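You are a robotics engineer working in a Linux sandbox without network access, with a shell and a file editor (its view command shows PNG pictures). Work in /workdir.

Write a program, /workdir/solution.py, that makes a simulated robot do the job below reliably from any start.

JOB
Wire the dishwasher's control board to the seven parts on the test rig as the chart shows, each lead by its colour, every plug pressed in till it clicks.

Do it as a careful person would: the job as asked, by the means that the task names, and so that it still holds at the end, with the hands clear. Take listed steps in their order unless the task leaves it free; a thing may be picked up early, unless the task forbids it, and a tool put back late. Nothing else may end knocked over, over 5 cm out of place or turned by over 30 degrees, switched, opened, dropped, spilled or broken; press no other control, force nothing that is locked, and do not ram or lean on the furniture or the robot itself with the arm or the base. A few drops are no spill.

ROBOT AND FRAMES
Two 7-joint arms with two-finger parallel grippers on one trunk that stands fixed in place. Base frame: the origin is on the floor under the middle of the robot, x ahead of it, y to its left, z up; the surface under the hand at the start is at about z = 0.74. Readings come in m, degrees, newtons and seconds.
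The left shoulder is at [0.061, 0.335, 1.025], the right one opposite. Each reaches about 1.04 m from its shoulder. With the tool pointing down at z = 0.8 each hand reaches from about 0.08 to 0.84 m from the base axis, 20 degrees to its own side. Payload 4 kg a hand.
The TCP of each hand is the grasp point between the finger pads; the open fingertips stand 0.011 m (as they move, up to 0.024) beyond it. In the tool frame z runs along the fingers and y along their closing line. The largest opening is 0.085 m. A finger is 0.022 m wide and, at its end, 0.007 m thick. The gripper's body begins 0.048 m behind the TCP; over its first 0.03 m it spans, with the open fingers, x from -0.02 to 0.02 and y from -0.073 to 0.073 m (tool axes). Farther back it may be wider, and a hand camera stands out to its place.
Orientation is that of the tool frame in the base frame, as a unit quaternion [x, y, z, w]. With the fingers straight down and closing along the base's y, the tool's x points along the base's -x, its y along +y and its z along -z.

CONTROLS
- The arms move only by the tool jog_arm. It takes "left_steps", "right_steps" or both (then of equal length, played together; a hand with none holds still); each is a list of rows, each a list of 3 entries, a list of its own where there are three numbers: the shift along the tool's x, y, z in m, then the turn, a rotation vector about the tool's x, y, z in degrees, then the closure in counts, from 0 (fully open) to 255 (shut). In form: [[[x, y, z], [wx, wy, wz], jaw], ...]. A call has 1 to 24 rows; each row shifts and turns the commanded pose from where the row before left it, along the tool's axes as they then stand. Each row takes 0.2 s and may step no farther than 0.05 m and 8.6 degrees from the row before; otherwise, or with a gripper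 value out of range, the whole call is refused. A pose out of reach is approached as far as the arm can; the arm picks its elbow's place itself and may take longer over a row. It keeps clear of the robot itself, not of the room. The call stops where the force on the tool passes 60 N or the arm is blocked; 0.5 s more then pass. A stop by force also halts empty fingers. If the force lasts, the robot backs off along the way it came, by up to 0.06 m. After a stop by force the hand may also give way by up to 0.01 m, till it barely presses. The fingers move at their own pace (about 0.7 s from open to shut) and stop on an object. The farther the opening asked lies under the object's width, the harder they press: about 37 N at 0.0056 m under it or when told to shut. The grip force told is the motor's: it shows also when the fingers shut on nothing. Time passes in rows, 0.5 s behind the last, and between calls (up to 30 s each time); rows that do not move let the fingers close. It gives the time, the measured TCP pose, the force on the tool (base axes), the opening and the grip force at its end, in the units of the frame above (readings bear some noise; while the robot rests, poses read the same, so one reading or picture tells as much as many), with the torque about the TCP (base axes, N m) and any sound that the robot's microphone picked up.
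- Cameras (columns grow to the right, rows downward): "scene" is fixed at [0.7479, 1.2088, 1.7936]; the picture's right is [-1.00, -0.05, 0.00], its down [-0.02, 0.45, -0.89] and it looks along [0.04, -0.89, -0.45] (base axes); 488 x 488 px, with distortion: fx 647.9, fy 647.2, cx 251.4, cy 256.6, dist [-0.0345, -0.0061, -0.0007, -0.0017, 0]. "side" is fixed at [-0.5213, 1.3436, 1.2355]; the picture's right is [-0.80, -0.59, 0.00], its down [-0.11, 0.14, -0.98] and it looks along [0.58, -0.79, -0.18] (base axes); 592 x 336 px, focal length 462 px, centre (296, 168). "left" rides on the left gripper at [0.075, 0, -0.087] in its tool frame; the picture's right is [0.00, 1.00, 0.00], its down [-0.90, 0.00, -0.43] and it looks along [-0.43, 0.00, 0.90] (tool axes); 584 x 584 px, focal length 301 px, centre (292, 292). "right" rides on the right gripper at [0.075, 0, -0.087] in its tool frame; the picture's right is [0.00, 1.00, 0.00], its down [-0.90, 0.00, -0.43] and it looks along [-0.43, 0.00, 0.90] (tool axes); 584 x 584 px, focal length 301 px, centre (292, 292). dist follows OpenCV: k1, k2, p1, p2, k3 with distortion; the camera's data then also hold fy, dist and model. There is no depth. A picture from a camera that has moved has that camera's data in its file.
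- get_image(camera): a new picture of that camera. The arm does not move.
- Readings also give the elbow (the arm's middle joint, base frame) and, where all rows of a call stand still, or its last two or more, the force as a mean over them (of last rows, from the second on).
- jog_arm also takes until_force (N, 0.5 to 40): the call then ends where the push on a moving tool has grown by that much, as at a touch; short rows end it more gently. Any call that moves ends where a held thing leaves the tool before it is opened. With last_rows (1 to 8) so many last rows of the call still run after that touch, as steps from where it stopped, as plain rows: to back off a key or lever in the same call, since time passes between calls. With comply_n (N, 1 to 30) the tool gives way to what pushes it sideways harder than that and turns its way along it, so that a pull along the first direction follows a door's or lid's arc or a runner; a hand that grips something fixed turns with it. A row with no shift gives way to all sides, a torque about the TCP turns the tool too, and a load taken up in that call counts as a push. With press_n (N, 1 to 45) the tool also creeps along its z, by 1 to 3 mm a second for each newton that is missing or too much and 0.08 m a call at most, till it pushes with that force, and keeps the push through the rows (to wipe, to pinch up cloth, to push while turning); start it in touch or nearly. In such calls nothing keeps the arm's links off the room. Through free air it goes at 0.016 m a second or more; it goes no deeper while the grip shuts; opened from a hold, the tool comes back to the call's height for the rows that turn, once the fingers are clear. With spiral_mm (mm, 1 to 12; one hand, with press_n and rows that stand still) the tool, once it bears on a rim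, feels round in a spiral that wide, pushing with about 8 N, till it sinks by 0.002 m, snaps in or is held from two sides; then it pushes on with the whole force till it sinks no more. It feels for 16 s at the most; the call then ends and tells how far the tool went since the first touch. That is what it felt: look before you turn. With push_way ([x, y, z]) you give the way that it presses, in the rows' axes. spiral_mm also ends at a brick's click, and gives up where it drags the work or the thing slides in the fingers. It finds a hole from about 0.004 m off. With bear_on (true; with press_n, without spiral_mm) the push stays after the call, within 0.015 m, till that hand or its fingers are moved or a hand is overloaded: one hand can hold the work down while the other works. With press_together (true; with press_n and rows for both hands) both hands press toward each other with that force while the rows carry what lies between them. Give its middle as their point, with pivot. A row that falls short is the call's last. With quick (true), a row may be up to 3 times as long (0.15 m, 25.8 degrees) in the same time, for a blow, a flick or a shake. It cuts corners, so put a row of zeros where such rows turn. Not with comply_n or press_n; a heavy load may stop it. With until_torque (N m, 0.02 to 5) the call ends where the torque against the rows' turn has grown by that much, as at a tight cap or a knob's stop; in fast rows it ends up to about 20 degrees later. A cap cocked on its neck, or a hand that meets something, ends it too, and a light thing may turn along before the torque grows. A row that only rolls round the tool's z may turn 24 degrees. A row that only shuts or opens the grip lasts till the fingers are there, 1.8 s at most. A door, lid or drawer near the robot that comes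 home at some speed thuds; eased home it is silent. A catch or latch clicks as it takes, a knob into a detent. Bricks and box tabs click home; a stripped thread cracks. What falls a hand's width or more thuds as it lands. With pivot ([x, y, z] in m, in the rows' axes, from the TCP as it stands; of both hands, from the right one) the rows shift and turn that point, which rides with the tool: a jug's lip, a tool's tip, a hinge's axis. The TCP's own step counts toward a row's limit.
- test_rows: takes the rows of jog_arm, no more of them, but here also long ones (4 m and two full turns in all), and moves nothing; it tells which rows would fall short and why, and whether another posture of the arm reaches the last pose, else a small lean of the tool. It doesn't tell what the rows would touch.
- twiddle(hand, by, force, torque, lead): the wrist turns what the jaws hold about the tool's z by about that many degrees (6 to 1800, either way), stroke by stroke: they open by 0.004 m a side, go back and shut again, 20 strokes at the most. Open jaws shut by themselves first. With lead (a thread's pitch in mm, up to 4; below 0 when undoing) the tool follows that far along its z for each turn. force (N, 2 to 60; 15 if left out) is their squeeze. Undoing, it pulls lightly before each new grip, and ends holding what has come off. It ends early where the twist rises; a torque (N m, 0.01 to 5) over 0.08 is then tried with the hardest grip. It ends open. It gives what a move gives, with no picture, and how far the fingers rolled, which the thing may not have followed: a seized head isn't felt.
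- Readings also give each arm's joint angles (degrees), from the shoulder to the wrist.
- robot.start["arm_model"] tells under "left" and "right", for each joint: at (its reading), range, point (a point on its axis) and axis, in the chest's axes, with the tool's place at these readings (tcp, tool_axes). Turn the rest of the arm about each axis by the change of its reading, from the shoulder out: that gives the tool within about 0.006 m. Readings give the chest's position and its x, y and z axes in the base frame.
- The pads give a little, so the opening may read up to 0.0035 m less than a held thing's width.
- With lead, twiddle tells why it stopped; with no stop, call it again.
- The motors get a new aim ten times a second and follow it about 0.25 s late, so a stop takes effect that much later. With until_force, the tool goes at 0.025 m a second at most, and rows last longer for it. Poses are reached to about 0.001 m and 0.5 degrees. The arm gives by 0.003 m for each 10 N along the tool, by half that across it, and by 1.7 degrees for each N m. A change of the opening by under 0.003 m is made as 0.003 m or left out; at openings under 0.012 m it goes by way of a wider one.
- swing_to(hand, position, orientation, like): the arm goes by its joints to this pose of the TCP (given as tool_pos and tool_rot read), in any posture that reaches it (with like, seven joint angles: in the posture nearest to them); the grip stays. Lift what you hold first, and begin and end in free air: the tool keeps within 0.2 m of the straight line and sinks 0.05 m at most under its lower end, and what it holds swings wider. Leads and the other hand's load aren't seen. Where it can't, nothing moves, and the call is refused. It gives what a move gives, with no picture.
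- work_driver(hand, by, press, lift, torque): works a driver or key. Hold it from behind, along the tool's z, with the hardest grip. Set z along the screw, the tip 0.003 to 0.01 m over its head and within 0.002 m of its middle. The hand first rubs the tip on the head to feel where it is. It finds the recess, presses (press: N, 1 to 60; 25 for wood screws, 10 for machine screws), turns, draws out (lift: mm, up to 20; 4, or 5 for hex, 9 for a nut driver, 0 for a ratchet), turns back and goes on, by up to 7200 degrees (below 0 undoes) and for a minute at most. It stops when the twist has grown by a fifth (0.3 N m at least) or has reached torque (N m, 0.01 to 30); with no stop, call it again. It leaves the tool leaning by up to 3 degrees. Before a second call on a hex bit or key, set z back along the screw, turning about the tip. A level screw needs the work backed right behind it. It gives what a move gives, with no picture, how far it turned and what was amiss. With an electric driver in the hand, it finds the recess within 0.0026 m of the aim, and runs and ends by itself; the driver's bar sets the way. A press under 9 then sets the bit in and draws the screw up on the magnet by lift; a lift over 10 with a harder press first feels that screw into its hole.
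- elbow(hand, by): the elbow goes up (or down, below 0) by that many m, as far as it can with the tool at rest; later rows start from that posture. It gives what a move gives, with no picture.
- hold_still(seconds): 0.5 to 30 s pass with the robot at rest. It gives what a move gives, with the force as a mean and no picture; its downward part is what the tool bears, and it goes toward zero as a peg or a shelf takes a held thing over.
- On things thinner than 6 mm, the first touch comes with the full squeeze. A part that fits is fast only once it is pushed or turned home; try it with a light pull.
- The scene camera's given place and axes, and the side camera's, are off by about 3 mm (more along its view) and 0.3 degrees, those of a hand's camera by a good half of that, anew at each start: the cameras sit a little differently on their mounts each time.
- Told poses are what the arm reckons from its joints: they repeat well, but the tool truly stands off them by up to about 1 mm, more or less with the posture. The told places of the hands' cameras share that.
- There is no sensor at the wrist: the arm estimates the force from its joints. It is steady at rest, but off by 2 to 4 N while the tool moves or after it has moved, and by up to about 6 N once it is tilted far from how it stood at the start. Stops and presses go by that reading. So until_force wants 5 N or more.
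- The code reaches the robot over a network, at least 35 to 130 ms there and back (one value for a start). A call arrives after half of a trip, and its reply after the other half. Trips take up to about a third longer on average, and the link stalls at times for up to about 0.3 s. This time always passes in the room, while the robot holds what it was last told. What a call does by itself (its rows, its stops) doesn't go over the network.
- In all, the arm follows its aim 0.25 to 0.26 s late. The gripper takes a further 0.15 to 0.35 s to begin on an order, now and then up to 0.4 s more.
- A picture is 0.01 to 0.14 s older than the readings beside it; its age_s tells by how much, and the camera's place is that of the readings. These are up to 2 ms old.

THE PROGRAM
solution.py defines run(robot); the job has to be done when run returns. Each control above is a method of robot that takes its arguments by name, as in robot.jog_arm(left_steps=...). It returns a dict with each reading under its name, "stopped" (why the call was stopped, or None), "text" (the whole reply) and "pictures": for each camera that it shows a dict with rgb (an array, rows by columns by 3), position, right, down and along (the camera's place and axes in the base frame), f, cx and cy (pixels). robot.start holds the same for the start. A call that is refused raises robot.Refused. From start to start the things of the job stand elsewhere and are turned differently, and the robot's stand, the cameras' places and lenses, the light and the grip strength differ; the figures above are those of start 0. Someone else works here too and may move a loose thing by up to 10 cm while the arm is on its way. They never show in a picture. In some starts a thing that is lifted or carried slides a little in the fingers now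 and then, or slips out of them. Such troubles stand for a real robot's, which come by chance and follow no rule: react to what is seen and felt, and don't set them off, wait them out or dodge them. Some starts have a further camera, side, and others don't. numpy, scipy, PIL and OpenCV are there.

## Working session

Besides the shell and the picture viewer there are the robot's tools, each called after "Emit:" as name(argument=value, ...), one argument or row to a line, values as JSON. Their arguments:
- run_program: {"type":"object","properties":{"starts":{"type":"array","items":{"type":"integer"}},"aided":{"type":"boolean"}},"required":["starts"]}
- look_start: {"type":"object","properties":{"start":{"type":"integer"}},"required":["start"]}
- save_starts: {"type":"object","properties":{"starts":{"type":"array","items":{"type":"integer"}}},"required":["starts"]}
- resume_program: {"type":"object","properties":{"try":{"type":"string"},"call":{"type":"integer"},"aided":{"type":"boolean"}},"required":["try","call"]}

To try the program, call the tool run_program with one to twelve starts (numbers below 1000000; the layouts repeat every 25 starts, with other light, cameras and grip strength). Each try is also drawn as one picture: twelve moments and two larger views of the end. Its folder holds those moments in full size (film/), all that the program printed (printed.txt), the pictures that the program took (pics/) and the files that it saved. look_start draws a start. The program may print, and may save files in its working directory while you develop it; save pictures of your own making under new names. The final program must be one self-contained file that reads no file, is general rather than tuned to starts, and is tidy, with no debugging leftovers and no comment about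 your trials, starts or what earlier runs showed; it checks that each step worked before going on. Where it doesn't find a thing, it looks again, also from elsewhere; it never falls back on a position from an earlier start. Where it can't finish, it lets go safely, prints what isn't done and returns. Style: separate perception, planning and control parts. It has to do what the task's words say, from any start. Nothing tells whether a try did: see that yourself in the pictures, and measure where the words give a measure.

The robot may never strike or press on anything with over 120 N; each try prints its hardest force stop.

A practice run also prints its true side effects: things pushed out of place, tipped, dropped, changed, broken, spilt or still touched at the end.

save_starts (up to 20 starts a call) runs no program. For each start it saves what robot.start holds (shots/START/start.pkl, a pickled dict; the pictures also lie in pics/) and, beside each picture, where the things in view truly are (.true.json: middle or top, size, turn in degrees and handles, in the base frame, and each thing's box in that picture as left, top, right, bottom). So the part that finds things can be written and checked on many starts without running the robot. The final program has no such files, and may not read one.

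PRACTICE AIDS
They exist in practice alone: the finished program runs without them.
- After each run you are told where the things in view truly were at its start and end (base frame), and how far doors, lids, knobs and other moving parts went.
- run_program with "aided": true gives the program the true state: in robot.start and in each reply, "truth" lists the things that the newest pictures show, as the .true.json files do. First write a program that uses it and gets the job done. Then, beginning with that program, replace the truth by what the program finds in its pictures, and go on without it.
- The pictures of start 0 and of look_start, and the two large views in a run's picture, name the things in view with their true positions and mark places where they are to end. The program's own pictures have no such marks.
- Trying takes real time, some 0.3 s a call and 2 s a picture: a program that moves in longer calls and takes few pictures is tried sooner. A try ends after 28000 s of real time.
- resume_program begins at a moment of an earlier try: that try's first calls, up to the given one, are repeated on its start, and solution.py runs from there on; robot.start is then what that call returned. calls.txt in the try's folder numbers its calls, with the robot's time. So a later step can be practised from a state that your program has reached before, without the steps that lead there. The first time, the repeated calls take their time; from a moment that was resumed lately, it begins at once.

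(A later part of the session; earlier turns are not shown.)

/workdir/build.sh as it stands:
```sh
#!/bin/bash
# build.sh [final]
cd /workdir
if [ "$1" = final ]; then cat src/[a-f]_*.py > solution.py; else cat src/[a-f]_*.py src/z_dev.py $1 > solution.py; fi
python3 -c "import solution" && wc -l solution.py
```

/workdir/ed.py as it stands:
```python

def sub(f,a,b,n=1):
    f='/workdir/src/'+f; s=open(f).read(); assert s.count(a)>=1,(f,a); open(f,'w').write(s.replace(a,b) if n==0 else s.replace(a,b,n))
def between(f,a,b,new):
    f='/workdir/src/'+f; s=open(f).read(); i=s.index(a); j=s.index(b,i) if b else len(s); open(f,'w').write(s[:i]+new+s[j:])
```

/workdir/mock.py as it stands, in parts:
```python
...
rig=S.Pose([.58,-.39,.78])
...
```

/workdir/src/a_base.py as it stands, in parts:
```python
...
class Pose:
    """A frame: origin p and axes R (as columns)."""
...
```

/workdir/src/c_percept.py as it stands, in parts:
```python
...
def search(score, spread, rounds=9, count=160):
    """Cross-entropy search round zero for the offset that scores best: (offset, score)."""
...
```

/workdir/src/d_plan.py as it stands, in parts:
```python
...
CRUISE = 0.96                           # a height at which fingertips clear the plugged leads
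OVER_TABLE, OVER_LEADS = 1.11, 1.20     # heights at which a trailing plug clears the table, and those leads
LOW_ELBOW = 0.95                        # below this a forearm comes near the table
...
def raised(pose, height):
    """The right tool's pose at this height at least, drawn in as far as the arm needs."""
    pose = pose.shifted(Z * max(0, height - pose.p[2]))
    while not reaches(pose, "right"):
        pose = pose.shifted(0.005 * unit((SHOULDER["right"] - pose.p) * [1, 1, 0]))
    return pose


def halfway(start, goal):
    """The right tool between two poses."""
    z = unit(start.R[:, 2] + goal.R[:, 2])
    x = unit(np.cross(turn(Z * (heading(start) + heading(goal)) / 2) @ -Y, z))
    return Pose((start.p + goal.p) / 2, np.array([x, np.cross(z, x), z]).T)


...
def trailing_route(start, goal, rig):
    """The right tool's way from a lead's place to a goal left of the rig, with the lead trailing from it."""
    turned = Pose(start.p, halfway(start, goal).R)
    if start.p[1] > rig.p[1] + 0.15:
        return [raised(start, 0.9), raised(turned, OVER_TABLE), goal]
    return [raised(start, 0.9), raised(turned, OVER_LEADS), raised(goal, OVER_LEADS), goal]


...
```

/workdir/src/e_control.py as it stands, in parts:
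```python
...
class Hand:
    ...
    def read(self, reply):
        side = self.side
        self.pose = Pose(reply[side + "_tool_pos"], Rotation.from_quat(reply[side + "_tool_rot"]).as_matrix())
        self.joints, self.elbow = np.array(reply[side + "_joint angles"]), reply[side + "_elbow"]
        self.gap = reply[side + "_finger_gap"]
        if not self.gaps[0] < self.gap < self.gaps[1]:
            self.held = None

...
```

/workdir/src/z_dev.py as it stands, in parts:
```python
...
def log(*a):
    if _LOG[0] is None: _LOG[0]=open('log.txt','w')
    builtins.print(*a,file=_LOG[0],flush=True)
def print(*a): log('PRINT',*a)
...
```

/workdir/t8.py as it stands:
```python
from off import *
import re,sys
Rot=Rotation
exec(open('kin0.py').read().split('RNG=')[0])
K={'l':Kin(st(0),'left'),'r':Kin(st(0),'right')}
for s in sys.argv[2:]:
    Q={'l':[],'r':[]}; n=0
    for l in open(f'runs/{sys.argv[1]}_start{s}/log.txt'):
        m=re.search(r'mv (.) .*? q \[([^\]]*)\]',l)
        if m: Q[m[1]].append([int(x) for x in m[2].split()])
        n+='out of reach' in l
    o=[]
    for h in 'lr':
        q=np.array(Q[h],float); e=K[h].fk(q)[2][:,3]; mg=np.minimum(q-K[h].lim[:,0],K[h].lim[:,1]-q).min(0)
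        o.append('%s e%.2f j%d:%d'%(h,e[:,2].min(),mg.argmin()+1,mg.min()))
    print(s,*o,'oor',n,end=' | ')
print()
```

```bash
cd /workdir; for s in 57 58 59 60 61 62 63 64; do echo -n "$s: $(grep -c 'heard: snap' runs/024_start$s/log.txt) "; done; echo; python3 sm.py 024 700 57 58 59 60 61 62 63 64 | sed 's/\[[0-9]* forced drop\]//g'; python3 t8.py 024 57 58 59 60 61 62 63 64
```

```text
57: 14 58: 14 59: 14 60: 14 61: 14 62: 14 63: 14 64: 14 
57  pur:P#r.PLGCITI. ora:PGCI~TI. gre:P#r.PLGCITI.w yel:PGCITI. blu:P#r.PLGCITI.w red:P#r.PLGCITI.w bla:PGCITI. 

58  pur:P#r.P[39 (right): force on tool changed by as m]r.PLGCITI. ora:P#r.PLGCITI. gre:P#{232 thud}r.P[254 right missed plug]r.PLGCITI@.w yel:P#r.PLGCITI. blu:PGCITI. red:PGCITI. bla:PGCITI.w 

59  pur:P#r.P[41 right missed plug]r.PLGCITI. ora:P#r.PLGCITI.w gre:PGCITI. yel:P#r.PLGCITI. blu:PGCITI.w red:PGCITI. bla:P#r.PLGCITI.w 

60  pur:P#r.PLGCITI. ora:P#r.PLGCITI.w gre:PGCITI. yel:P#r.PLGCITI.w blu:PGCITI. red:PGCITI.w bla:P#r.PLGCITI. 

61  pur:PGCITI. ora:P#r.PLGCITI. gre:PGCITI.w yel:PGCITI. blu:P#{331 thud}r.PLGCITI.w red:P#r.PLGCITI.w bla:P#r.PLGCITI. 

62  pur:PGCITI~. ora:P#r.PLGCI~TI. gre:PGCITI. yel:PGCITI.w blu:P#r.PLGCI@TI. red:P#r.PLGCITI@.w bla:P#r.PLGCITI~. 

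63  pur:PGCITI. ora:P#r.PLGCITI~. gre:P#r.PLGCITI.w yel:P#r.PLGCITI. blu:P#r.PLGCI~TI.w red:PGCI@~~HUs~TI. bla:PGCITI. 

64  pur:P#r.P[39 (right): force on tool changed by as m]r.PLGCITI. ora:PGCITI. gre:PGCITI.w yel:PGCITI. blu:P#r.PLGCITI.w red:P#r.PLGCITI. bla:P#{547 thud}r.PLGCITI.w 

57 l e1.04 j6:13 r e1.11 j4:-1 oor 0 | 58 l e1.05 j6:14 r e1.12 j6:5 oor 0 | 59 l e1.00 j6:14 r e1.11 j4:1 oor 0 | 60 l e1.03 j6:13 r e1.11 j4:4 oor 0 | 61 l e1.00 j6:13 r e1.12 j4:0 oor 0 | 62 l e1.03 j6:14 r e1.14 j4:-1 oor 1 | 63 l e1.02 j6:13 r e1.12 j6:6 oor 0 | 64 l e1.01 j6:14 r e1.12 j4:0 oor 0 | 
```

```bash
cd /workdir; awk '/== carry.*dry|== plug_in red heater/{p=1} p{print; n++} n>48{exit}' runs/024_start63/log.txt | cut -c1-175 | sed 's/q \[[^]]*\]//'; grep -B14 '== plug_in red heater' runs/024_start63/log.txt | cut -c1-200 | sed 's/q \[[^]]*\]//'; cat t8.py
```

```text
== plug_in red heater | t 750.6 call 520 wall 1136
   mv r 255  [ 737.9 -371.1  833.3]  f [-1.  0.  2.] gap 0.0173  t 752.0 c 521 
   mv r 255  [ 735.8 -371.6  816.5]  f [0. 1. 4.] gap 0.0173  t 753.2 c 522 
   mv r 255  [ 737.7 -371.5  817.3]  f [-1.  1.  3.] gap 0.0173  t 753.9 c 523 
   mv r 255 {'press_n': 12} [ 738.  -371.4  811.8]  f [-5.  2. 12.] gap 0.0173 plug [ 751.5 -371.7  782.8] t 755.7 c 524 
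   mv r 255 {'press_n': 25} [ 737.4 -371.1  811.4]  f [-6.  1. 23.] gap 0.0173 plug [ 751.5 -371.5  782.7] t 757.5 c 525 
   mv r 255 {'press_n': 2} [ 735.8 -371.5  810.6]  f [5. 1. 2.] gap 0.0168 plug [ 749.3 -371.8  781.6] t 759.3 c 526 
   mv r 255  [ 734.3 -371.8  831.6]  f [-1.  1.  1.] gap 0.0168  t 760.1 c 527 
   mv r 255  [ 738.1 -371.2  817.2]  f [-1.  2.  2.] gap 0.0168  t 761.1 c 528 
   mv r 255  [ 737.2 -371.2  817.4]  f [0. 2. 1.] gap 0.0168  t 761.8 c 529 
   mv r 255 {'press_n': 12} [ 736.  -371.4  809.4]  f [-8.  2. 12.] gap 0.0168 plug [ 749.4 -371.8  780.4] t 763.6 c 530 
   mv r 255 {'press_n': 25, 'spiral_mm': 4} [ 730.6 -372.5  805. ]  f [0. 2. 2.] gap 0.0168 plug [ 748.4 -372.1  778.5] t 777.2 c 531 the right 
   mv r 255 {'press_n': 25} [ 730.1 -372.5  804.5]  f [-4.  1. 22.] gap 0.0168 plug [ 748.5 -372.1  778.4] t 779.0 c 532 
   mv r 255 {'press_n': 2} [ 730.6 -372.5  804.9]  f [7. 1. 1.] gap 0.0168 plug [ 748.6 -372.   778.5] t 780.8 c 533 
   mv r 255 {'press_n': 36} [ 729.7 -372.4  804.2]  f [-6.  2. 33.] gap 0.0168 plug [ 748.5 -372.   778.3] t 782.5 c 534 
   mv r 255 {'press_n': 2} [ 730.3 -372.5  804.7]  f [12.  1.  1.] gap 0.0168 plug [ 748.6 -372.   778.5] t 784.3 c 535 
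   mv r 255 {'press_n': 36} [ 729.7 -372.4  804.2]  f [-3.  2. 32.] gap 0.0168 plug [ 748.5 -372.   778.3] t 786.1 c 536 
   mv r 255 {'press_n': 2} [ 730.4 -372.4  804.7]  f [12.  1.  1.] gap 0.0168 plug [ 748.6 -372.   778.4] t 787.8 c 537 
== press_home | t 787.8 call 537 wall 1251
   mv r 165  [ 730.4 -372.4  804.6]  f [0. 2. 0.] gap 0.0296  t 789.6 c 538 
   mv r 165  [ 736.5 -371.6  829.8]  f [-2.  2.  1.] gap 0.0296  t 791.0 c 539 
   mv r 165  [ 745.  -372.6  835.5]  f [-1.  2.  2.] gap 0.0296  t 791.9 c 540 
   mv r 232  [ 745.2 -372.4  835.4]  f [-1.  2.  2.] gap 0.0077  t 793.3 c 541 
   mv r 232 {'press_n': 30} [ 751.4 -371.9  827.6]  f [-2.  1. 26.] gap 0.008  t 795.0 c 542 
   mv r 232 {'press_n': 45} [ 752.5 -371.7  828.1]  f [-2.  1.  4.] gap 0.0077  t 797.3 c 543 stops so far: 1 | stopped in row 6 (right hand): t
   mv r 232 {'press_n': 2} [ 751.9 -371.6  828.7]  f [-0.  0.  2.] gap 0.0077  t 799.1 c 544 stops so far: 1
   mv r 165  [ 752.  -371.6  828.9]  f [-0.  1.  2.] gap 0.0304  t 800.3 c 545 stops so far: 1
== unplug heater | t 800.3 call 545 wall 1285
== grasp_in heater | t 800.3 call 545 wall 1285
   mv r 165 {'until_force': 12} [ 737.7 -371.5  805.4]  f [1. 1. 2.] gap 0.0304  t 802.0 c 546 stops so far: 1
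   mv r 255  [ 737.7 -371.4  805.6]  f [1. 1. 2.] gap 0.0173  t 803.4 c 547 stops so far: 1
   mv r 255  [ 737.5 -372.1  833.9]  f [0. 1. 1.] gap 0.0173  t 805.2 c 548 stops so far: 1
   mv r 255  [ 735.5 -371.3  833.2]  f [1. 1. 0.] gap 0.0173  t 805.9 c 549 stops so far: 1
   mv r 255  [ 734.6 -371.6  816.5]  f [0. 2. 2.] gap 0.0173  t 806.9 c 550 stops so far: 1
   mv r 255 {'press_n': 12} [ 737.5 -371.8  807.5]  f [1. 1. 8.] gap 0.0173 plug [ 751.1 -372.1  778.6] t 808.7 c 551 stops so far: 1
   mv r 255 {'press_n': 25} [ 736.8 -371.4  804.4]  f [-3.  1. 23.] gap 0.0173 plug [ 750.9 -371.7  775.7] t 810.5 c 552 stops so far: 1
   mv r 255 {'press_n': 2} [ 737.1 -371.5  804.6]  f [8. 0. 2.] gap 0.0173 plug [ 750.9 -371.8  775.8] t 812.2 c 553 stops so far: 1
   mv r 255 {'press_n': 36} [ 736.9 -371.6  799.9]  f [-3. -2. 28.] gap 0.0168 plug [ 751.1 -371.9  771.3] t 814.0 c 554 heard: snap | stops so 
   mv r 255 {'press_n': 2} [ 737.3 -371.7  800. ]  f [9. 1. 2.] gap 0.0168 plug [ 751.2 -371.9  771.2] t 815.8 c 555 stops so far: 1
   mv r 165  [ 737.2 -371.6  799.9]  f [0. 1. 1.] gap 0.0296  t 817.4 c 556 stops so far: 1
   mv r 165  [ 671.6 -370.9  889.6]  f [0. 1. 2.] gap 0.0296  t 819.1 c 557 stops so far: 1
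== take red | t 819.1 call 557 wall 1327
   mv r 165  [ 619.7 -370.4  994.2]  f [0. 1. 1.] gap 0.0296  t 820.2 c 558 stops so far: 1
   mv r 165  [ 620.7 -267.7  996.3]  f [-1.  2.  2.] gap 0.0296  t 821.4 c 559 stops so far: 1
   pic 79 l  inhand l [ 0.2 -6.  -0.9] 
   pic 80 r  inhand l [ 0.2 -7.  -0.9] 
   fit [79, 80] 0.72 [ 661.1 -261.1  924.7] d [ 0.3 -5.8 -0.8] [-4.  0.  0.]  vs truth [ 0.1 -0.6 -0.1] tilt 1 yaw -180.0
   mv r 165  [ 634.3 -257.6  974.3]  f [0. 3. 1.] gap 0.0296  t 822.7 c 562 stops so far: 1
   mv r 165  [ 647.1 -258.4  953.8]  f [1. 1. 2.] gap 0.0296  t 823.9 c 563 stops so far: 1
   mv l 150  [652.8 -88.  873.3]  f [-1. -2. -1.] gap 0.0347  t 742.8 c 513 
   pic 77 l  inhand r [ 0.9 -0.1 -0.3] 
   fit [75, 76, 77] 0.69 [ 661.5 -128.9  883.3] d [-0.  -0.6  0.3] [ 1.  1. -2.] rv [ 6.  1. 12.] vs truth [ 2.7 -6.7 -2.5] tilt 5 yaw -170.0
   mv l 150  [ 659.3 -116.2  870.8]  f [ 0. -2. -1.] gap 0.0347  t 744.2 c 515 
   mv l 255  [ 658.6 -116.9  870.7]  f [-0. -2. -2.] gap 0.0056  t 746.3 c 516 
== carry heater | t 746.3 call 516 wall 1125
   mv l 255  [ 658.5 -116.8  970.4]  f [-2. -1. -0.] gap 0.0056  t 747.5 c 517 
   mv r 255  [ 597.4 -217.6 1114.7]  f [-0.  3.  2.] gap 0.0173  t 747.5 c 517 
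   mv l 255  [ 660.2 -255.3  960.8]  f [ 0. -2. -1.] gap 0.0056  t 749.4 c 518 
   mv r 255  [ 717.4 -371.3  963.6]  f [0. 3. 2.] gap 0.0173  t 749.4 c 518 
   mv l 255  [ 660.7 -255.6  910.3]  f [-1. -3.  0.] gap 0.0056  t 750.6 c 519 
   mv r 255  [ 716.4 -371.2  902.2]  f [-1.  2.  0.] gap 0.0173  t 750.6 c 519 
   pic 78 r  inhand l [ 0.3 -6.1 -0.5] inhand r [ 1.2  0.2 -0.6] 
   rig [ 576.  -367.8  780.4] d [ 0.5  0.2 -0. ] -1.24 [0.3 0.7]
== plug_in red heater | t 750.6 call 520 wall 1136
from off import *
import re,sys
Rot=Rotation
exec(open('kin0.py').read().split('RNG=')[0])
K={'l':Kin(st(0),'left'),'r':Kin(st(0),'right')}
for s in sys.argv[2:]:
    Q={'l':[],'r':[]}; n=0
    for l in open(f'runs/{sys.argv[1]}_start{s}/log.txt'):
        m=re.search(r'mv (.) .*? q \[([^\]]*)\]',l)
        if m: Q[m[1]].append([int(x) for x in m[2].split()])
        n+='out of reach' in l
    o=[]
    for h in 'lr':
        q=np.array(Q[h],float); e=K[h].fk(q)[2][:,3]; mg=np.minimum(q-K[h].lim[:,0],K[h].lim[:,1]-q).min(0)
        o.append('%s e%.2f j%d:%d'%(h,e[:,2].min(),mg.argmin()+1,mg.min()))
    print(s,*o,'oor',n,end=' | ')
print()
```

```bash
cd /workdir; grep -E 'c (531|543) ' runs/024_start63/log.txt | sed 's/.* c 5/c 5/'; cat runs/024_start63/printed.txt | head -5; grep -h 'out of reach' runs/024_start62/log.txt | cut -c1-330; python3 - <<'E'
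import re
for s in (57,62,61,64):
    st=None; L=open(f'/workdir/runs/024_start{s}/log.txt').read().split('\n')
    for i,l in enumerate(L):
        if l.startswith('=='): st=l[:24]
        m=re.search(r'mv r .*? q \[([^\]]*)\]',l)
        if m:
            q=[int(x) for x in m[1].split()]
            if abs(q[3])>134 or abs(q[3])<8: print(s,st,l[:110])
E
python3 -c "
from tools import *
print([j['range'] for j in st(0)['arm_model']['right']['joints']] if 'joints' in st(0)['arm_model']['right'] else st(0)['arm_model']['right'])"
```

```text
c 531 the right tool went since the first touch: [-0.0055, -0.0011, -0.0047] | stopped in row 6 (right hand): it sank and bears again, or is held from two sides; the commanded pose is now the measured one
c 543 stops so far: 1 | stopped in row 6 (right hand): the arm was blocked (hand on something outside); the commanded pose is now the measured one
   mv r 165  [ 619.5 -147.3 1128.2] q [ 18  48   6  15  -6 117 -16] f [-0. -1. -1.] gap 0.0297  t 58.5 c 35 right hand out of reach, approached as far as the arm can: row 1 (row 1: joint 6 at its end (1 is at the shoulder); short by 0.004 m and 2.0 degrees)
57 == recover | t 46.1 call    mv r 165  [722.3 -95.9 934.8] q [ 19  72 -34   1  34 105  69] f [-1. -0. -2.] gap 0.03  t 49.1 c 25 
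62 == recover | t 620.2 cal    mv r 165  [ 683.8 -651.8  941. ] q [-27  72 -24   1  24 106 -64] f [ 1. -0. -2.] gap 0.03  t 623.3 c 445 
62 == plug_in red J3 | t 72    mv r 165  [ 508.5 -342.5  894.5] q [-142  -27 -120  135 -109   33  112] f [ 3. -0. -1.] gap 0.0297  t 752.9
61 == recover | t 611.8 cal    mv r 165  [ 681.  -675.9  940.4] q [-29  71  11   2 -11 104 -60] f [ 0.  1. -3.] gap 0.03  t 614.5 c 434 
64 == recover | t 42.3 call    mv r 165  [713.  -99.7 968. ] q [ 19  69 -33   2  33 108  70] f [ 3.  1. -1.] gap 0.0299  t 45.1 c 25 
64 == recover | t 646.0 cal    mv r 165  [ 682.7 -664.6  916.6] q [-27  70  10   7 -10 101 -56] f [ 2. -1. -1.] gap 0.0299  t 649.0 c 453 
{'at': [-5.13, 29.97, 36.53, 76.25, -17.53, 79.41, -138.98], 'range': [[-175.0, 175.0], [-126.0, 126.0], [-175.0, 175.0], [2.0, 145.0], [-175.0, 175.0], [-117.0, 117.0], [-175.0, 175.0]], 'point': [[0.06, -0.33, -0.1284], [0.0595, -0.3354, 0.0], [0.1636, -0.3511, 0.1822], [0.272, -0.3557, 0.3626], [0.43, -0.4857, 0.3224], [0.5085, -0.5541, 0.3029], [0.5085, -0.5541, 0.1354]], 'axis': [[0.0, 0.0, 1.0], [0.0894, 0.996, 0.0], [-0.4976, 0.0447, -0.8663], [0.5854, 0.7542, -0.2974], [-0.74, 0.6469, 0.184], [0.658, 0.7531, -0.0013], [0.001, 0.0008, 1.0]], 'slides': [False, False, False, False, False, False, False], 'tcp': [0.5083, -0.5542, -0.0066], 'tool_axes': [[-1.0, 0.0023, 0.001], [0.0023, 1.0, -0.0008], [-0.001, -0.0008, -1.0]]}
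```

```bash
cd /workdir; cat t7.py; python3 t7.py 024 62 red | cut -c1-150 | tail -42
```

```text
from off import *
import re,sys
Rot=Rotation
exec(open('kin0.py').read().split('RNG=')[0])
side=sys.argv[4] if len(sys.argv)>4 else 'left'
K=Kin(st(0),side)
on=0
for l in open(f'runs/{sys.argv[1]}_start{sys.argv[2]}/log.txt'):
    if l.startswith('== pick'): on=sys.argv[3] in l
    if not on: continue
    if l.startswith('=='): print('\n'+l.split()[1],end=' ') if l.split()[1] in('regrip','catch','carry','take') else 0
    m=re.search(r'mv %s .*? q \[([^\]]*)\]'%side[0],l)
    if m:
        q=[int(x) for x in m[1].split()]; e=K.fk(np.array([q],float))[2][0,3]
        print(','.join(map(str,q)),'e%.2f'%e[2],'OOR' if 'out of reach' in l else '',end='| ')
print()

regrip -8,62,-21,99,80,-85,-45 e1.22 | 0,60,-24,93,72,-78,-47 e1.24 | 2,61,-25,91,70,-76,-48 e1.23 | 4,61,-26,89,69,-74,-48 e1.23 | 4,61,-25,89,69,-74
catch 2,78,-9,64,92,-79,-37 e1.11 | 2,71,-18,101,57,-71,3 e1.16 | 1,66,-13,86,81,-64,-26 e1.20 | 5,68,-14,82,79,-61,-26 e1.18 | 7,70,-15,79,78,-59,-29
carry 7,58,-16,82,81,-56,-38 e1.25 | 20,78,-15,43,89,-61,-55 e1.11 | 20,83,-15,39,89,-63,-53 e1.08 | 
take 20,83,-15,39,89,-63,-53 e1.08 | 15,79,-15,49,89,-67,-48 e1.11 | 
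carry 7,71,-13,60,91,-72,-47 e1.16 | -28,51,-6,83,110,-103,-43 e1.29 | 
```

```bash
cd /workdir; cat > t10.py <<'E'
import re,sys,glob,numpy as np
# per lead: the extreme right-arm q1,q3,q5,q7
for run in sys.argv[1:]:
    D={}
    for f in sorted(glob.glob(f'runs/{run}_start*/log.txt')):
        col=None
        for l in open(f):
            w=l.split()
            if l.startswith('==') and w[2] in 'purple orange green yellow blue red black'.split(): col=w[2]
            m=re.search(r'mv r .*? q \[([^\]]*)\]',l)
            if m and col: D.setdefault(col,{}).setdefault(f,[]).append([int(x) for x in m[1].split()])
    for c,v in D.items():
        print(run,c[:3],'min q1',[int(np.array(q)[:,0].min()) for q in v.values()],'max|q3|',[int(np.abs(np.array(q)[:,2]).max()) for q in v.values()])
E
python3 t10.py 023 024
```

```text
023 pur min q1 [-72, -75, -75, -72, -70, -81, -78, -71, -80, -77] max|q3| [56, 55, 52, 52, 54, 60, 59, 55, 57, 61]
023 ora min q1 [-69, -67, -74, -65, -68, -77, -75, -62, -73, -76] max|q3| [56, 50, 55, 50, 56, 60, 66, 56, 55, 71]
023 gre min q1 [-38, -67, -74, -64, -65, -75, -61, -58, -72, -71] max|q3| [56, 60, 65, 56, 77, 66, 58, 53, 62, 82]
023 yel min q1 [-23, -71, -57, -49, -26, -78, -49, -43, -57, -25] max|q3| [34, 79, 64, 56, 32, 85, 35, 61, 62, 35]
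023 blu min q1 [-47, -43, -67, -65, -51, -44, -50, -65, -65, -48] max|q3| [39, 48, 83, 74, 41, 38, 59, 67, 55, 40]
023 red min q1 [-33, -35, -51, -48, -32, -58, -50, -43, -65, -32] max|q3| [25, 27, 49, 37, 83, 44, 37, 25, 52, 84]
023 bla min q1 [-31, -36, -50, -43, -28, -58, -49, -38, -65, -64] max|q3| [86, 89, 91, 84, 84, 88, 90, 88, 92, 67]
024 pur min q1 [-80, -84, -85, -76, -77, -73, -80, -81] max|q3| [64, 63, 69, 63, 61, 49, 62, 64]
024 ora min q1 [-75, -82, -82, -76, -75, -66, -77, -77] max|q3| [69, 68, 84, 77, 66, 48, 66, 66]
024 gre min q1 [-43, -56, -62, -58, -71, -64, -75, -52] max|q3| [61, 63, 49, 50, 82, 55, 86, 63]
024 yel min q1 [-26, -36, -49, -37, -20, -71, -28, -33] max|q3| [36, 30, 50, 55, 33, 77, 32, 30]
024 blu min q1 [-73, -59, -77, -42, -71, -67, -75, -74] max|q3| [84, 58, 89, 45, 84, 55, 88, 87]
024 red min q1 [-70, -59, -46, -67, -70, -165, -39, -68] max|q3| [79, 59, 43, 82, 82, 144, 33, 56]
024 bla min q1 [-54, -78, -79, -69, -69, -69, -55, -82] max|q3| [45, 86, 69, 52, 58, 62, 45, 82]
```

```bash
cd /workdir; awk '/== pick red/{p=1} /== pick black/{p=0} p' runs/024_start62/log.txt | grep -E '^==|mv r' | sed -E 's/ f \[.*//; s/\|.*//' | awk '{$1=$1};1' | sed -n '8,200p' | awk '/^==/{print; k=0; next} {k++; if(k<=7) print}' | cut -c1-110
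```

```text
mv r 255 [ 690.3 -654.9 801. ] q [-32 73 -26 26 25 82 -71]
mv r 255 [ 684.8 -653.1 829.5] q [-32 70 -26 27 25 84 -71]
mv r 140 [ 685.6 -653.3 831.6] q [-32 70 -26 27 25 84 -71]
mv r 140 [ 685.6 -653.3 831.5] q [-32 70 -26 27 25 84 -71]
mv r 255 [ 685.6 -653.3 831.6] q [-32 70 -26 27 25 84 -71]
== recover
mv r 165 [ 685.6 -653.3 831.6] q [-32 70 -26 27 25 84 -71]
mv r 165 [ 683.8 -651.8 941. ] q [-27 72 -24 1 24 106 -64]
== inspect
mv r 165 [ 659. -639.4 960.7] q [-31 60 -21 25 18 95 -69]
mv r 165 [ 544.5 -386.2 960.9] q [-47 18 -47 119 35 17 -25]
mv r 165 [ 545.4 -386.3 937.5] q [-42 20 -39 121 40 12 -28]
== pick red
mv r 165 [ 545.1 -386.7 959.6] q [-49 19 -48 119 37 17 -26]
mv r 165 [ 555.4 -640.8 961. ] q [-80 43 -63 96 35 35 10]
mv r 165 [ 554.5 -641.5 916. ] q [-79 46 -59 99 39 28 9]
mv r 165 [ 554.5 -642.2 959.8] q [-81 43 -64 95 35 35 11]
mv r 165 [ 658.2 -633.7 959.6] q [-31 60 -23 26 20 95 -77]
mv r 165 [ 686.2 -646.5 831.7] q [-31 69 -21 28 19 83 -77]
mv r 165 [ 685.3 -648. 796.2] q [-32 71 -23 31 22 79 -77]
== lift
mv r 255 {'until_force': 12} [ 585.5 -598.4 1109.3] q [-33 45 -25 30 18 107 -76]
== regrip red
mv r 255 [ 585.7 -598.5 1109.1] q [-33 45 -25 30 18 107 -76]
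mv r 255 [ 585.2 -598.1 1200.9] q [-63 25 -48 62 7 70 -21]
mv r 255 [ 597.5 -145.6 1200. ] q [-79 -17 -93 105 17 14 -39]
mv r 255 [ 598.2 -147.1 1122. ] q [ -88 -24 -100 115 14 0 -40]
mv r 165 [ 598.3 -147.2 1121.7] q [ -88 -24 -100 115 14 0 -41]
mv r 165 [ 603.8 -145.8 1125.8] q [-115 -15 -129 93 1 35 -19]
mv r 165 [ 607.3 -147.1 1128.8] q [-136 -24 -140 67 -12 70 -8]
== catch red
mv r 255 [ 596.5 -146.8 1154.1] q [-119 -19 -125 79 -11 56 -9]
== carry heater
mv r 255 [ 595.9 -236.3 1114.2] q [-127 -15 -126 91 -14 47 3]
mv r 255 [ 733. -386.7 965.8] q [-163 -39 -136 84 -54 41 47]
mv r 255 [ 732.1 -387.6 903.7] q [-164 -43 -138 89 -64 35 57]
== plug_in red heater
mv r 255 [ 752.6 -386.9 833.4] q [-164 -53 -137 87 -78 35 66]
mv r 255 [ 752.6 -387.7 817.6] q [-164 -55 -136 88 -82 35 69]
mv r 255 {'press_n': 12} [ 752.8 -386.8 808.6] q [-164 -55 -137 88 -84 34 72]
mv r 255 {'press_n': 25} [ 752.2 -387.2 801.8] q [-165 -56 -138 89 -88 33 76]
mv r 255 {'press_n': 2} [ 752.4 -387.1 801.9] q [-164 -56 -137 89 -87 33 74]
mv r 165 [ 752.3 -387.2 801.8] q [-164 -56 -137 89 -87 33 74]
mv r 165 [ 690. -387.6 890.7] q [-159 -43 -130 98 -76 37 70]
== take red
mv r 165 [ 633.1 -388.1 996. ] q [-149 -30 -118 101 -60 44 58]
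mv r 165 [ 634.6 -282.6 995.8] q [-132 -33 -113 100 -54 41 41]
mv r 165 [ 648.1 -281. 975.2] q [-135 -35 -116 99 -58 39 43]
mv r 165 [ 663.1 -281.3 955.5] q [-138 -37 -120 98 -60 38 45]
mv r 165 [ 661.6 -281. 955.7] q [-138 -37 -120 99 -60 37 45]
mv r 255 [ 661.6 -281.5 954.4] q [-138 -37 -120 99 -60 37 45]
== carry J3
mv r 255 [ 556.4 -339.9 910.3] q [-148 -26 -131 123 -81 24 81]
== plug_in red J3
mv r 255 [ 578. -339.9 840.6] q [-152 -38 -133 123 -106 30 102]
mv r 255 [ 578.4 -340.8 823.5] q [-152 -41 -134 123 -111 31 106]
mv r 255 {'press_n': 12} [ 578.1 -341.2 817.6] q [-152 -43 -132 124 -114 33 108]
mv r 255 {'press_n': 25} [ 577.5 -341.2 817.3] q [-151 -44 -131 125 -117 35 110]
mv r 255 {'press_n': 2} [ 576.3 -340.5 816.6] q [-151 -43 -131 124 -114 34 108]
mv r 255 [ 576.5 -340.6 838.4] q [-152 -39 -133 123 -108 30 103]
mv r 255 [ 578.5 -341. 824.2] q [-152 -41 -132 123 -110 32 105]
== inspect
mv r 165 [ 508.6 -342.7 960.4] q [-136 -14 -118 129 -75 21 79]
mv r 165 [ 545.2 -386.6 959.6] q [-144 -23 -115 119 -66 35 73]
mv r 165 [ 545.3 -385.8 937.5] q [-148 -24 -120 121 -74 32 80]
mv r 165 [ 545.1 -385. 1050.2] q [-128 -18 -97 109 -47 45 52]
mv r 165 SWING [ 579.9 -389.7 1050.2] q [-15 23 -11 77 3 69 3]
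```

```bash
cd /workdir; python3 - <<'E'
from ed import *
sub('d_plan.py','''    turned = Pose(start.p, halfway(start, goal).R)
    if start.p[1] > rig.p[1] + 0.15:
        return [raised(start, 0.9), raised(turned, OVER_TABLE), goal]
    return [raised(start, 0.9), raised(turned, OVER_LEADS), raised(goal, OVER_LEADS), goal]
''','''    crossing = start.p[1] < rig.p[1] + 0.15
    places, height = ([start.p, goal.p], OVER_LEADS) if crossing else ([start.p], OVER_TABLE)
    return [raised(start, 0.9), *(raised(Pose(place, halfway(start, goal).R), height) for place in places), goal]
''')
sub('d_plan.py','OVER_TABLE, OVER_LEADS = 1.11, 1.20','OVER_TABLE, OVER_LEADS = 1.11, 1.21')
E
./build.sh && python3 mock.py 3
```

```text
1201 solution.py
0 t 651 low 0.746 troubles 0 []
1 t 800 low 0.746 troubles 6 []
2 t 759 low 0.746 troubles 2 []
```

Emit:
run_program(
  starts=[83,84,85,86,87,88,89,90],
  aided=true,
)

```text
start 83: the program ran to its end; ended at 728 s after 531 calls; force stops 0; side effects: none; picture: runs/025_start83/film.png
truly, at the start (base frame, m): yellow harness lead middle [0.592, 0.015, 0.747]; yellow harness plug middle [0.579, -0.082, 0.75], turned -95.0 degrees; yellow harness plug middle [0.617, -0.08, 0.75], turned -85.0 degrees; blue harness lead middle [0.635, -0.753, 0.747]; blue harness plug middle [0.616, -0.657, 0.75], turned -90.0 degrees; blue harness plug middle [0.654, -0.657, 0.75], turned -92.0 degrees; green harness lead middle [0.664, 0.019, 0.747]; green harness plug middle [0.651, -0.078, 0.75], turned -89.0 degrees; green harness plug middle [0.689, -0.075, 0.75], turned -92.0 degrees; red harness lead middle [0.707, -0.753, 0.747]; red harness plug middle [0.688, -0.657, 0.75], turned -88.0 degrees; red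 harness plug middle [0.726, -0.657, 0.75], turned -87.0 degrees; purple harness lead middle [0.736, 0.024, 0.747]; purple harness plug middle [0.723, -0.073, 0.75], turned -95.0 degrees; purple harness plug middle [0.761, -0.071, 0.75], turned -85.0 degrees; black harness lead middle [0.779, -0.753, 0.747]
truly, at the end (base frame, m): yellow harness lead middle [0.65, -0.302, 0.833]; yellow harness plug middle [0.678, -0.25, 0.782], turned 180.0 degrees; yellow harness plug middle [0.577, -0.306, 0.788], turned -1.0 degrees; blue harness lead middle [0.677, -0.255, 0.802]; blue harness plug middle [0.753, -0.281, 0.782], turned 0.0 degrees; blue harness plug middle [0.578, -0.26, 0.788], turned -180.0 degrees; green harness lead middle [0.643, -0.414, 0.811]; green harness plug middle [0.676, -0.35, 0.782], turned -180.0 degrees; green harness plug middle [0.574, -0.444, 0.788], turned 0.0 degrees; red harness lead middle [0.675, -0.36, 0.804]; red harness plug middle [0.75, -0.401, 0.782], turned -1.0 degrees; red harness plug middle [0.576, -0.352, 0.788], turned 179.0 degrees; purple harness lead middle [0.643, -0.513, 0.812]; purple harness plug middle [0.674, -0.45, 0.782], turned 180.0 degrees; purple harness plug middle [0.573, -0.537, 0.789], turned 0.0 degrees; black harness lead middle [0.677, -0.447, 0.807]

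start 84: the program ran to its end; ended at 713 s after 521 calls; force stops 0; side effects: none; picture: runs/025_start84/film.png
truly, at the start (base frame, m): yellow harness lead middle [0.599, -0.007, 0.747]; yellow harness plug middle [0.58, -0.103, 0.75], turned -98.0 degrees; yellow harness plug middle [0.618, -0.103, 0.75], turned -89.0 degrees; blue harness lead middle [0.63, -0.762, 0.747]; blue harness plug middle [0.613, -0.666, 0.75], turned -91.0 degrees; blue harness plug middle [0.651, -0.667, 0.75], turned -93.0 degrees; green harness lead middle [0.671, -0.007, 0.747]; green harness plug middle [0.652, -0.103, 0.75], turned -92.0 degrees; green harness plug middle [0.69, -0.103, 0.75], turned -96.0 degrees; red harness lead middle [0.701, -0.764, 0.747]; red harness plug middle [0.685, -0.668, 0.75], turned -90.0 degrees; red harness plug middle [0.723, -0.669, 0.75], turned -89.0 degrees; purple harness lead middle [0.743, -0.007, 0.747]; purple harness plug middle [0.724, -0.103, 0.75], turned -98.0 degrees; purple harness plug middle [0.762, -0.103, 0.75], turned -89.0 degrees; black harness lead middle [0.774, -0.767, 0.747]
truly, at the end (base frame, m): yellow harness lead middle [0.647, -0.285, 0.833]; yellow harness plug middle [0.674, -0.233, 0.782], turned -178.0 degrees; yellow harness plug middle [0.574, -0.292, 0.788], turned 2.0 degrees; blue harness lead middle [0.672, -0.238, 0.802]; blue harness plug middle [0.749, -0.262, 0.782], turned 1.0 degrees; blue harness plug middle [0.574, -0.245, 0.788], turned -179.0 degrees; green harness lead middle [0.647, -0.398, 0.818]; green harness plug middle [0.675, -0.333, 0.782], turned -178.0 degrees; green harness plug middle [0.576, -0.43, 0.788], turned 1.0 degrees; red harness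 lead middle [0.675, -0.343, 0.804]; red harness plug middle [0.75, -0.382, 0.782], turned 1.0 degrees; red harness plug middle [0.575, -0.338, 0.788], turned -178.0 degrees; purple harness lead middle [0.646, -0.494, 0.809]; purple harness plug middle [0.676, -0.433, 0.782], turned -178.0 degrees; purple harness plug middle [0.577, -0.522, 0.788], turned 2.0 degrees; black harness lead middle [0.681, -0.427, 0.812]

start 85: the program ran to its end; ended at 930 s after 631 calls; force stops 0; side effects: none; picture: runs/025_start85/film.png
truly, at the start (base frame, m): yellow harness lead middle [0.589, 0.002, 0.747]; yellow harness plug middle [0.575, -0.095, 0.75], turned -96.0 degrees; yellow harness plug middle [0.613, -0.093, 0.75], turned -85.0 degrees; blue harness lead middle [0.631, -0.736, 0.747]; blue harness plug middle [0.619, -0.639, 0.75], turned -94.0 degrees; blue harness plug middle [0.656, -0.641, 0.75], turned -95.0 degrees; green harness lead middle [0.661, 0.005, 0.747]; green harness plug middle [0.646, -0.091, 0.75], turned -90.0 degrees; green harness plug middle [0.684, -0.09, 0.75], turned -93.0 degrees; red harness lead middle [0.703, -0.74, 0.747]; red harness plug middle [0.69, -0.644, 0.75], turned -92.0 degrees; red harness plug middle [0.728, -0.646, 0.75], turned -91.0 degrees; purple harness lead middle [0.732, 0.009, 0.747]; purple harness plug middle [0.718, -0.088, 0.75], turned -96.0 degrees; purple harness plug middle [0.756, -0.086, 0.75], turned -85.0 degrees; black harness lead middle [0.775, -0.745, 0.747]
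truly, at the end (base frame, m): yellow harness lead middle [0.668, -0.066, 0.774]; yellow harness plug middle [0.613, -0.112, 0.761], turned -135.0 degrees; yellow harness plug middle [0.652, -0.155, 0.748], turned -129.0 degrees; blue harness lead middle [0.692, -0.218, 0.802]; blue harness plug middle [0.769, -0.24, 0.782], turned 4.0 degrees; blue harness plug middle [0.594, -0.23, 0.788], turned -177.0 degrees; green harness lead middle [0.646, -0.346, 0.796]; green harness plug middle [0.602, -0.414, 0.788], turned 4.0 degrees; green harness plug middle [0.697, -0.313, 0.782], turned -176.0 degrees; red harness lead middle [0.699, -0.317, 0.816]; red harness plug middle [0.774, -0.36, 0.782], turned 4.0 degrees; red harness plug middle [0.598, -0.322, 0.788], turned -177.0 degrees; purple harness lead middle [0.697, -0.063, 0.756]; purple harness plug middle [0.654, -0.114, 0.752], turned -105.0 degrees; purple harness plug middle [0.751, -0.148, 0.751], turned 8.0 degrees; black harness lead middle [0.704, -0.411, 0.806]

start 86: the program ran to its end; ended at 708 s after 531 calls; force stops 0; side effects: none; picture: runs/025_start86/film.png
truly, at the start (base frame, m): yellow harness lead middle [0.588, -0.007, 0.747]; yellow harness plug middle [0.574, -0.103, 0.75], turned -95.0 degrees; yellow harness plug middle [0.612, -0.101, 0.75], turned -85.0 degrees; blue harness lead middle [0.637, -0.77, 0.747]; blue harness plug middle [0.618, -0.674, 0.75], turned -90.0 degrees; blue harness plug middle [0.656, -0.674, 0.75], turned -91.0 degrees; green harness lead middle [0.66, -0.003, 0.747]; green harness plug middle [0.646, -0.099, 0.75], turned -90.0 degrees; green harness plug middle [0.684, -0.097, 0.75], turned -93.0 degrees; red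 harness lead middle [0.709, -0.769, 0.747]; red harness plug middle [0.69, -0.674, 0.75], turned -88.0 degrees; red harness plug middle [0.728, -0.674, 0.75], turned -87.0 degrees; purple harness lead middle [0.732, 0.001, 0.747]; purple harness plug middle [0.718, -0.095, 0.75], turned -95.0 degrees; purple harness plug middle [0.756, -0.093, 0.75], turned -85.0 degrees; black harness lead middle [0.781, -0.77, 0.747]
truly, at the end (base frame, m): yellow harness lead middle [0.658, -0.264, 0.832]; yellow harness plug middle [0.686, -0.213, 0.782], turned 179.0 degrees; yellow harness plug middle [0.584, -0.269, 0.788], turned 0.0 degrees; blue harness lead middle [0.684, -0.218, 0.802]; blue harness plug middle [0.76, -0.244, 0.782], turned 0.0 degrees; blue harness plug middle [0.585, -0.223, 0.788], turned 180.0 degrees; green harness lead middle [0.657, -0.377, 0.819]; green harness plug middle [0.683, -0.313, 0.782], turned -180.0 degrees; green harness plug middle [0.581, -0.407, 0.788], turned 0.0 degrees; red harness lead middle [0.683, -0.323, 0.804]; red harness plug middle [0.757, -0.365, 0.782], turned 0.0 degrees; red harness plug middle [0.583, -0.315, 0.788], turned 179.0 degrees; purple harness lead middle [0.649, -0.474, 0.81]; purple harness plug middle [0.681, -0.413, 0.782], turned 179.0 degrees; purple harness plug middle [0.579, -0.499, 0.788], turned 1.0 degrees; black harness lead middle [0.686, -0.408, 0.814]

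start 87: the program ran to its end; ended at 745 s after 535 calls; force stops 0; side effects: none; picture: runs/025_start87/film.png
truly, at the start (base frame, m): yellow harness lead middle [0.599, -0.007, 0.747]; yellow harness plug middle [0.577, -0.102, 0.75], turned -100.0 degrees; yellow harness plug middle [0.615, -0.103, 0.75], turned -90.0 degrees; blue harness lead middle [0.634, -0.742, 0.747]; blue harness plug middle [0.618, -0.646, 0.75], turned -91.0 degrees; blue harness plug middle [0.656, -0.647, 0.75], turned -93.0 degrees; green harness lead middle [0.671, -0.009, 0.747]; green harness plug middle [0.649, -0.104, 0.75], turned -94.0 degrees; green harness plug middle [0.687, -0.105, 0.75], turned -97.0 degrees; red harness lead middle [0.706, -0.744, 0.747]; red harness plug middle [0.69, -0.648, 0.75], turned -90.0 degrees; red harness plug middle [0.728, -0.649, 0.75], turned -89.0 degrees; purple harness lead middle [0.743, -0.01, 0.747]; purple harness plug middle [0.721, -0.106, 0.75], turned -100.0 degrees; purple harness plug middle [0.759, -0.107, 0.75], turned -90.0 degrees; black harness lead middle [0.778, -0.747, 0.747]
truly, at the end (base frame, m): yellow harness lead middle [0.663, -0.289, 0.834]; yellow harness plug middle [0.69, -0.237, 0.782], turned -180.0 degrees; yellow harness plug middle [0.59, -0.294, 0.788], turned 0.0 degrees; blue harness lead middle [0.689, -0.243, 0.802]; blue harness plug middle [0.765, -0.267, 0.782], turned 1.0 degrees; blue harness plug middle [0.59, -0.249, 0.788], turned -179.0 degrees; green harness lead middle [0.664, -0.401, 0.82]; green harness plug middle [0.69, -0.337, 0.782], turned -179.0 degrees; green harness plug middle [0.589, -0.433, 0.788], turned 1.0 degrees; red harness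 lead middle [0.689, -0.347, 0.804]; red harness plug middle [0.764, -0.388, 0.782], turned 1.0 degrees; red harness plug middle [0.59, -0.341, 0.788], turned 180.0 degrees; purple harness lead middle [0.658, -0.5, 0.811]; purple harness plug middle [0.689, -0.437, 0.782], turned -179.0 degrees; purple harness plug middle [0.589, -0.525, 0.788], turned 1.0 degrees; black harness lead middle [0.694, -0.432, 0.814]

start 88: the program ran to its end; ended at 924 s after 633 calls; force stops 0; side effects: none; picture: runs/025_start88/film.png
truly, at the start (base frame, m): yellow harness lead middle [0.613, 0.049, 0.747]; yellow harness plug middle [0.58, -0.043, 0.75], turned -107.0 degrees; yellow harness plug middle [0.617, -0.049, 0.75], turned -97.0 degrees; blue harness lead middle [0.64, -0.774, 0.747]; blue harness plug middle [0.612, -0.681, 0.75], turned -84.0 degrees; blue harness plug middle [0.65, -0.677, 0.75], turned -86.0 degrees; green harness lead middle [0.684, 0.037, 0.747]; green harness plug middle [0.651, -0.054, 0.75], turned -102.0 degrees; green harness plug middle [0.688, -0.06, 0.75], turned -105.0 degrees; red harness lead middle [0.712, -0.767, 0.747]; red harness plug middle [0.684, -0.674, 0.75], turned -82.0 degrees; red harness plug middle [0.722, -0.67, 0.75], turned -82.0 degrees; purple harness lead middle [0.755, 0.027, 0.747]; purple harness plug middle [0.722, -0.065, 0.75], turned -107.0 degrees; purple harness plug middle [0.759, -0.071, 0.75], turned -97.0 degrees; black harness lead middle [0.784, -0.76, 0.747]
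truly, at the end (base frame, m): yellow harness lead middle [0.679, -0.046, 0.759]; yellow harness plug middle [0.633, -0.101, 0.751], turned -102.0 degrees; yellow harness plug middle [0.668, -0.132, 0.759], turned -24.0 degrees; blue harness lead middle [0.677, -0.225, 0.801]; blue harness plug middle [0.753, -0.252, 0.782], turned 0.0 degrees; blue harness plug middle [0.578, -0.231, 0.788], turned 180.0 degrees; green harness lead middle [0.648, -0.387, 0.815]; green harness plug middle [0.676, -0.321, 0.782], turned -180.0 degrees; green harness plug middle [0.575, -0.415, 0.788], turned 0.0 degrees; red harness lead middle [0.677, -0.33, 0.804]; red harness plug middle [0.75, -0.373, 0.782], turned -1.0 degrees; red harness plug middle [0.577, -0.323, 0.788], turned 180.0 degrees; purple harness lead middle [0.704, -0.101, 0.762]; purple harness plug middle [0.643, -0.122, 0.749], turned -134.0 degrees; purple harness plug middle [0.635, -0.161, 0.749], turned -61.0 degrees; black harness lead middle [0.678, -0.417, 0.811]

start 89: the program ran to its end; ended at 712 s after 522 calls; force stops 0; side effects: none; picture: runs/025_start89/film.png
truly, at the start (base frame, m): yellow harness lead middle [0.599, -0.007, 0.747]; yellow harness plug middle [0.58, -0.103, 0.75], turned -98.0 degrees; yellow harness plug middle [0.618, -0.103, 0.75], turned -89.0 degrees; blue harness lead middle [0.643, -0.759, 0.747]; blue harness plug middle [0.617, -0.665, 0.75], turned -86.0 degrees; blue harness plug middle [0.655, -0.662, 0.75], turned -87.0 degrees; green harness lead middle [0.671, -0.007, 0.747]; green harness plug middle [0.652, -0.103, 0.75], turned -92.0 degrees; green harness plug middle [0.69, -0.103, 0.75], turned -96.0 degrees; red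 harness lead middle [0.714, -0.754, 0.747]; red harness plug middle [0.689, -0.66, 0.75], turned -84.0 degrees; red harness plug middle [0.726, -0.657, 0.75], turned -83.0 degrees; purple harness lead middle [0.743, -0.007, 0.747]; purple harness plug middle [0.724, -0.103, 0.75], turned -98.0 degrees; purple harness plug middle [0.762, -0.103, 0.75], turned -89.0 degrees; black harness lead middle [0.786, -0.749, 0.747]
truly, at the end (base frame, m): yellow harness lead middle [0.663, -0.292, 0.833]; yellow harness plug middle [0.691, -0.241, 0.782], turned 179.0 degrees; yellow harness plug middle [0.589, -0.295, 0.788], turned -1.0 degrees; blue harness lead middle [0.689, -0.245, 0.802]; blue harness plug middle [0.765, -0.273, 0.782], turned -1.0 degrees; blue harness plug middle [0.591, -0.249, 0.788], turned 179.0 degrees; green harness lead middle [0.66, -0.404, 0.82]; green harness plug middle [0.688, -0.34, 0.782], turned 180.0 degrees; green harness plug middle [0.585, -0.433, 0.788], turned -1.0 degrees; red harness lead middle [0.688, -0.351, 0.804]; red harness plug middle [0.761, -0.393, 0.782], turned -1.0 degrees; red harness plug middle [0.588, -0.341, 0.788], turned 178.0 degrees; purple harness lead middle [0.651, -0.502, 0.81]; purple harness plug middle [0.684, -0.441, 0.782], turned 178.0 degrees; purple harness plug middle [0.582, -0.525, 0.788], turned -1.0 degrees; black harness lead middle [0.689, -0.436, 0.815]

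start 90: the program ran to its end; ended at 722 s after 535 calls; force stops 0; side effects: none; picture: runs/025_start90/film.png
truly, at the start (base frame, m): yellow harness lead middle [0.59, 0.003, 0.747]; yellow harness plug middle [0.574, -0.094, 0.75], turned -97.0 degrees; yellow harness plug middle [0.612, -0.093, 0.75], turned -87.0 degrees; blue harness lead middle [0.636, -0.773, 0.747]; blue harness plug middle [0.614, -0.678, 0.75], turned -88.0 degrees; blue harness plug middle [0.652, -0.677, 0.75], turned -90.0 degrees; green harness lead middle [0.662, 0.004, 0.747]; green harness plug middle [0.646, -0.092, 0.75], turned -91.0 degrees; green harness plug middle [0.684, -0.091, 0.75], turned -94.0 degrees; red harness lead middle [0.707, -0.771, 0.747]; purple harness lead middle [0.734, 0.006, 0.747]; purple harness plug middle [0.718, -0.09, 0.75], turned -97.0 degrees; purple harness plug middle [0.756, -0.089, 0.75], turned -87.0 degrees; black harness lead middle [0.779, -0.769, 0.747]; black harness plug middle [0.796, -0.673, 0.75], turned -94.0 degrees; orange harness lead middle [0.806, 0.008, 0.747]
truly, at the end (base frame, m): yellow harness lead middle [0.671, -0.27, 0.828]; yellow harness plug middle [0.703, -0.219, 0.782], turned 177.0 degrees; yellow harness plug middle [0.599, -0.269, 0.788], turned -3.0 degrees; blue harness lead middle [0.701, -0.224, 0.802]; blue harness plug middle [0.775, -0.254, 0.782], turned -3.0 degrees; blue harness plug middle [0.602, -0.223, 0.789], turned 177.0 degrees; green harness lead middle [0.664, -0.38, 0.818]; green harness plug middle [0.695, -0.318, 0.782], turned 177.0 degrees; green harness plug middle [0.588, -0.406, 0.788], turned -3.0 degrees; red harness lead middle [0.695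, -0.328, 0.804]; red harness plug middle [0.766, -0.374, 0.782], turned -3.0 degrees; red harness plug middle [0.595, -0.315, 0.788], turned 176.0 degrees; purple harness lead middle [0.652, -0.477, 0.81]; purple harness plug middle [0.688, -0.418, 0.782], turned 178.0 degrees; purple harness plug middle [0.581, -0.499, 0.788], turned -4.0 degrees; black harness lead middle [0.693, -0.413, 0.812]
```

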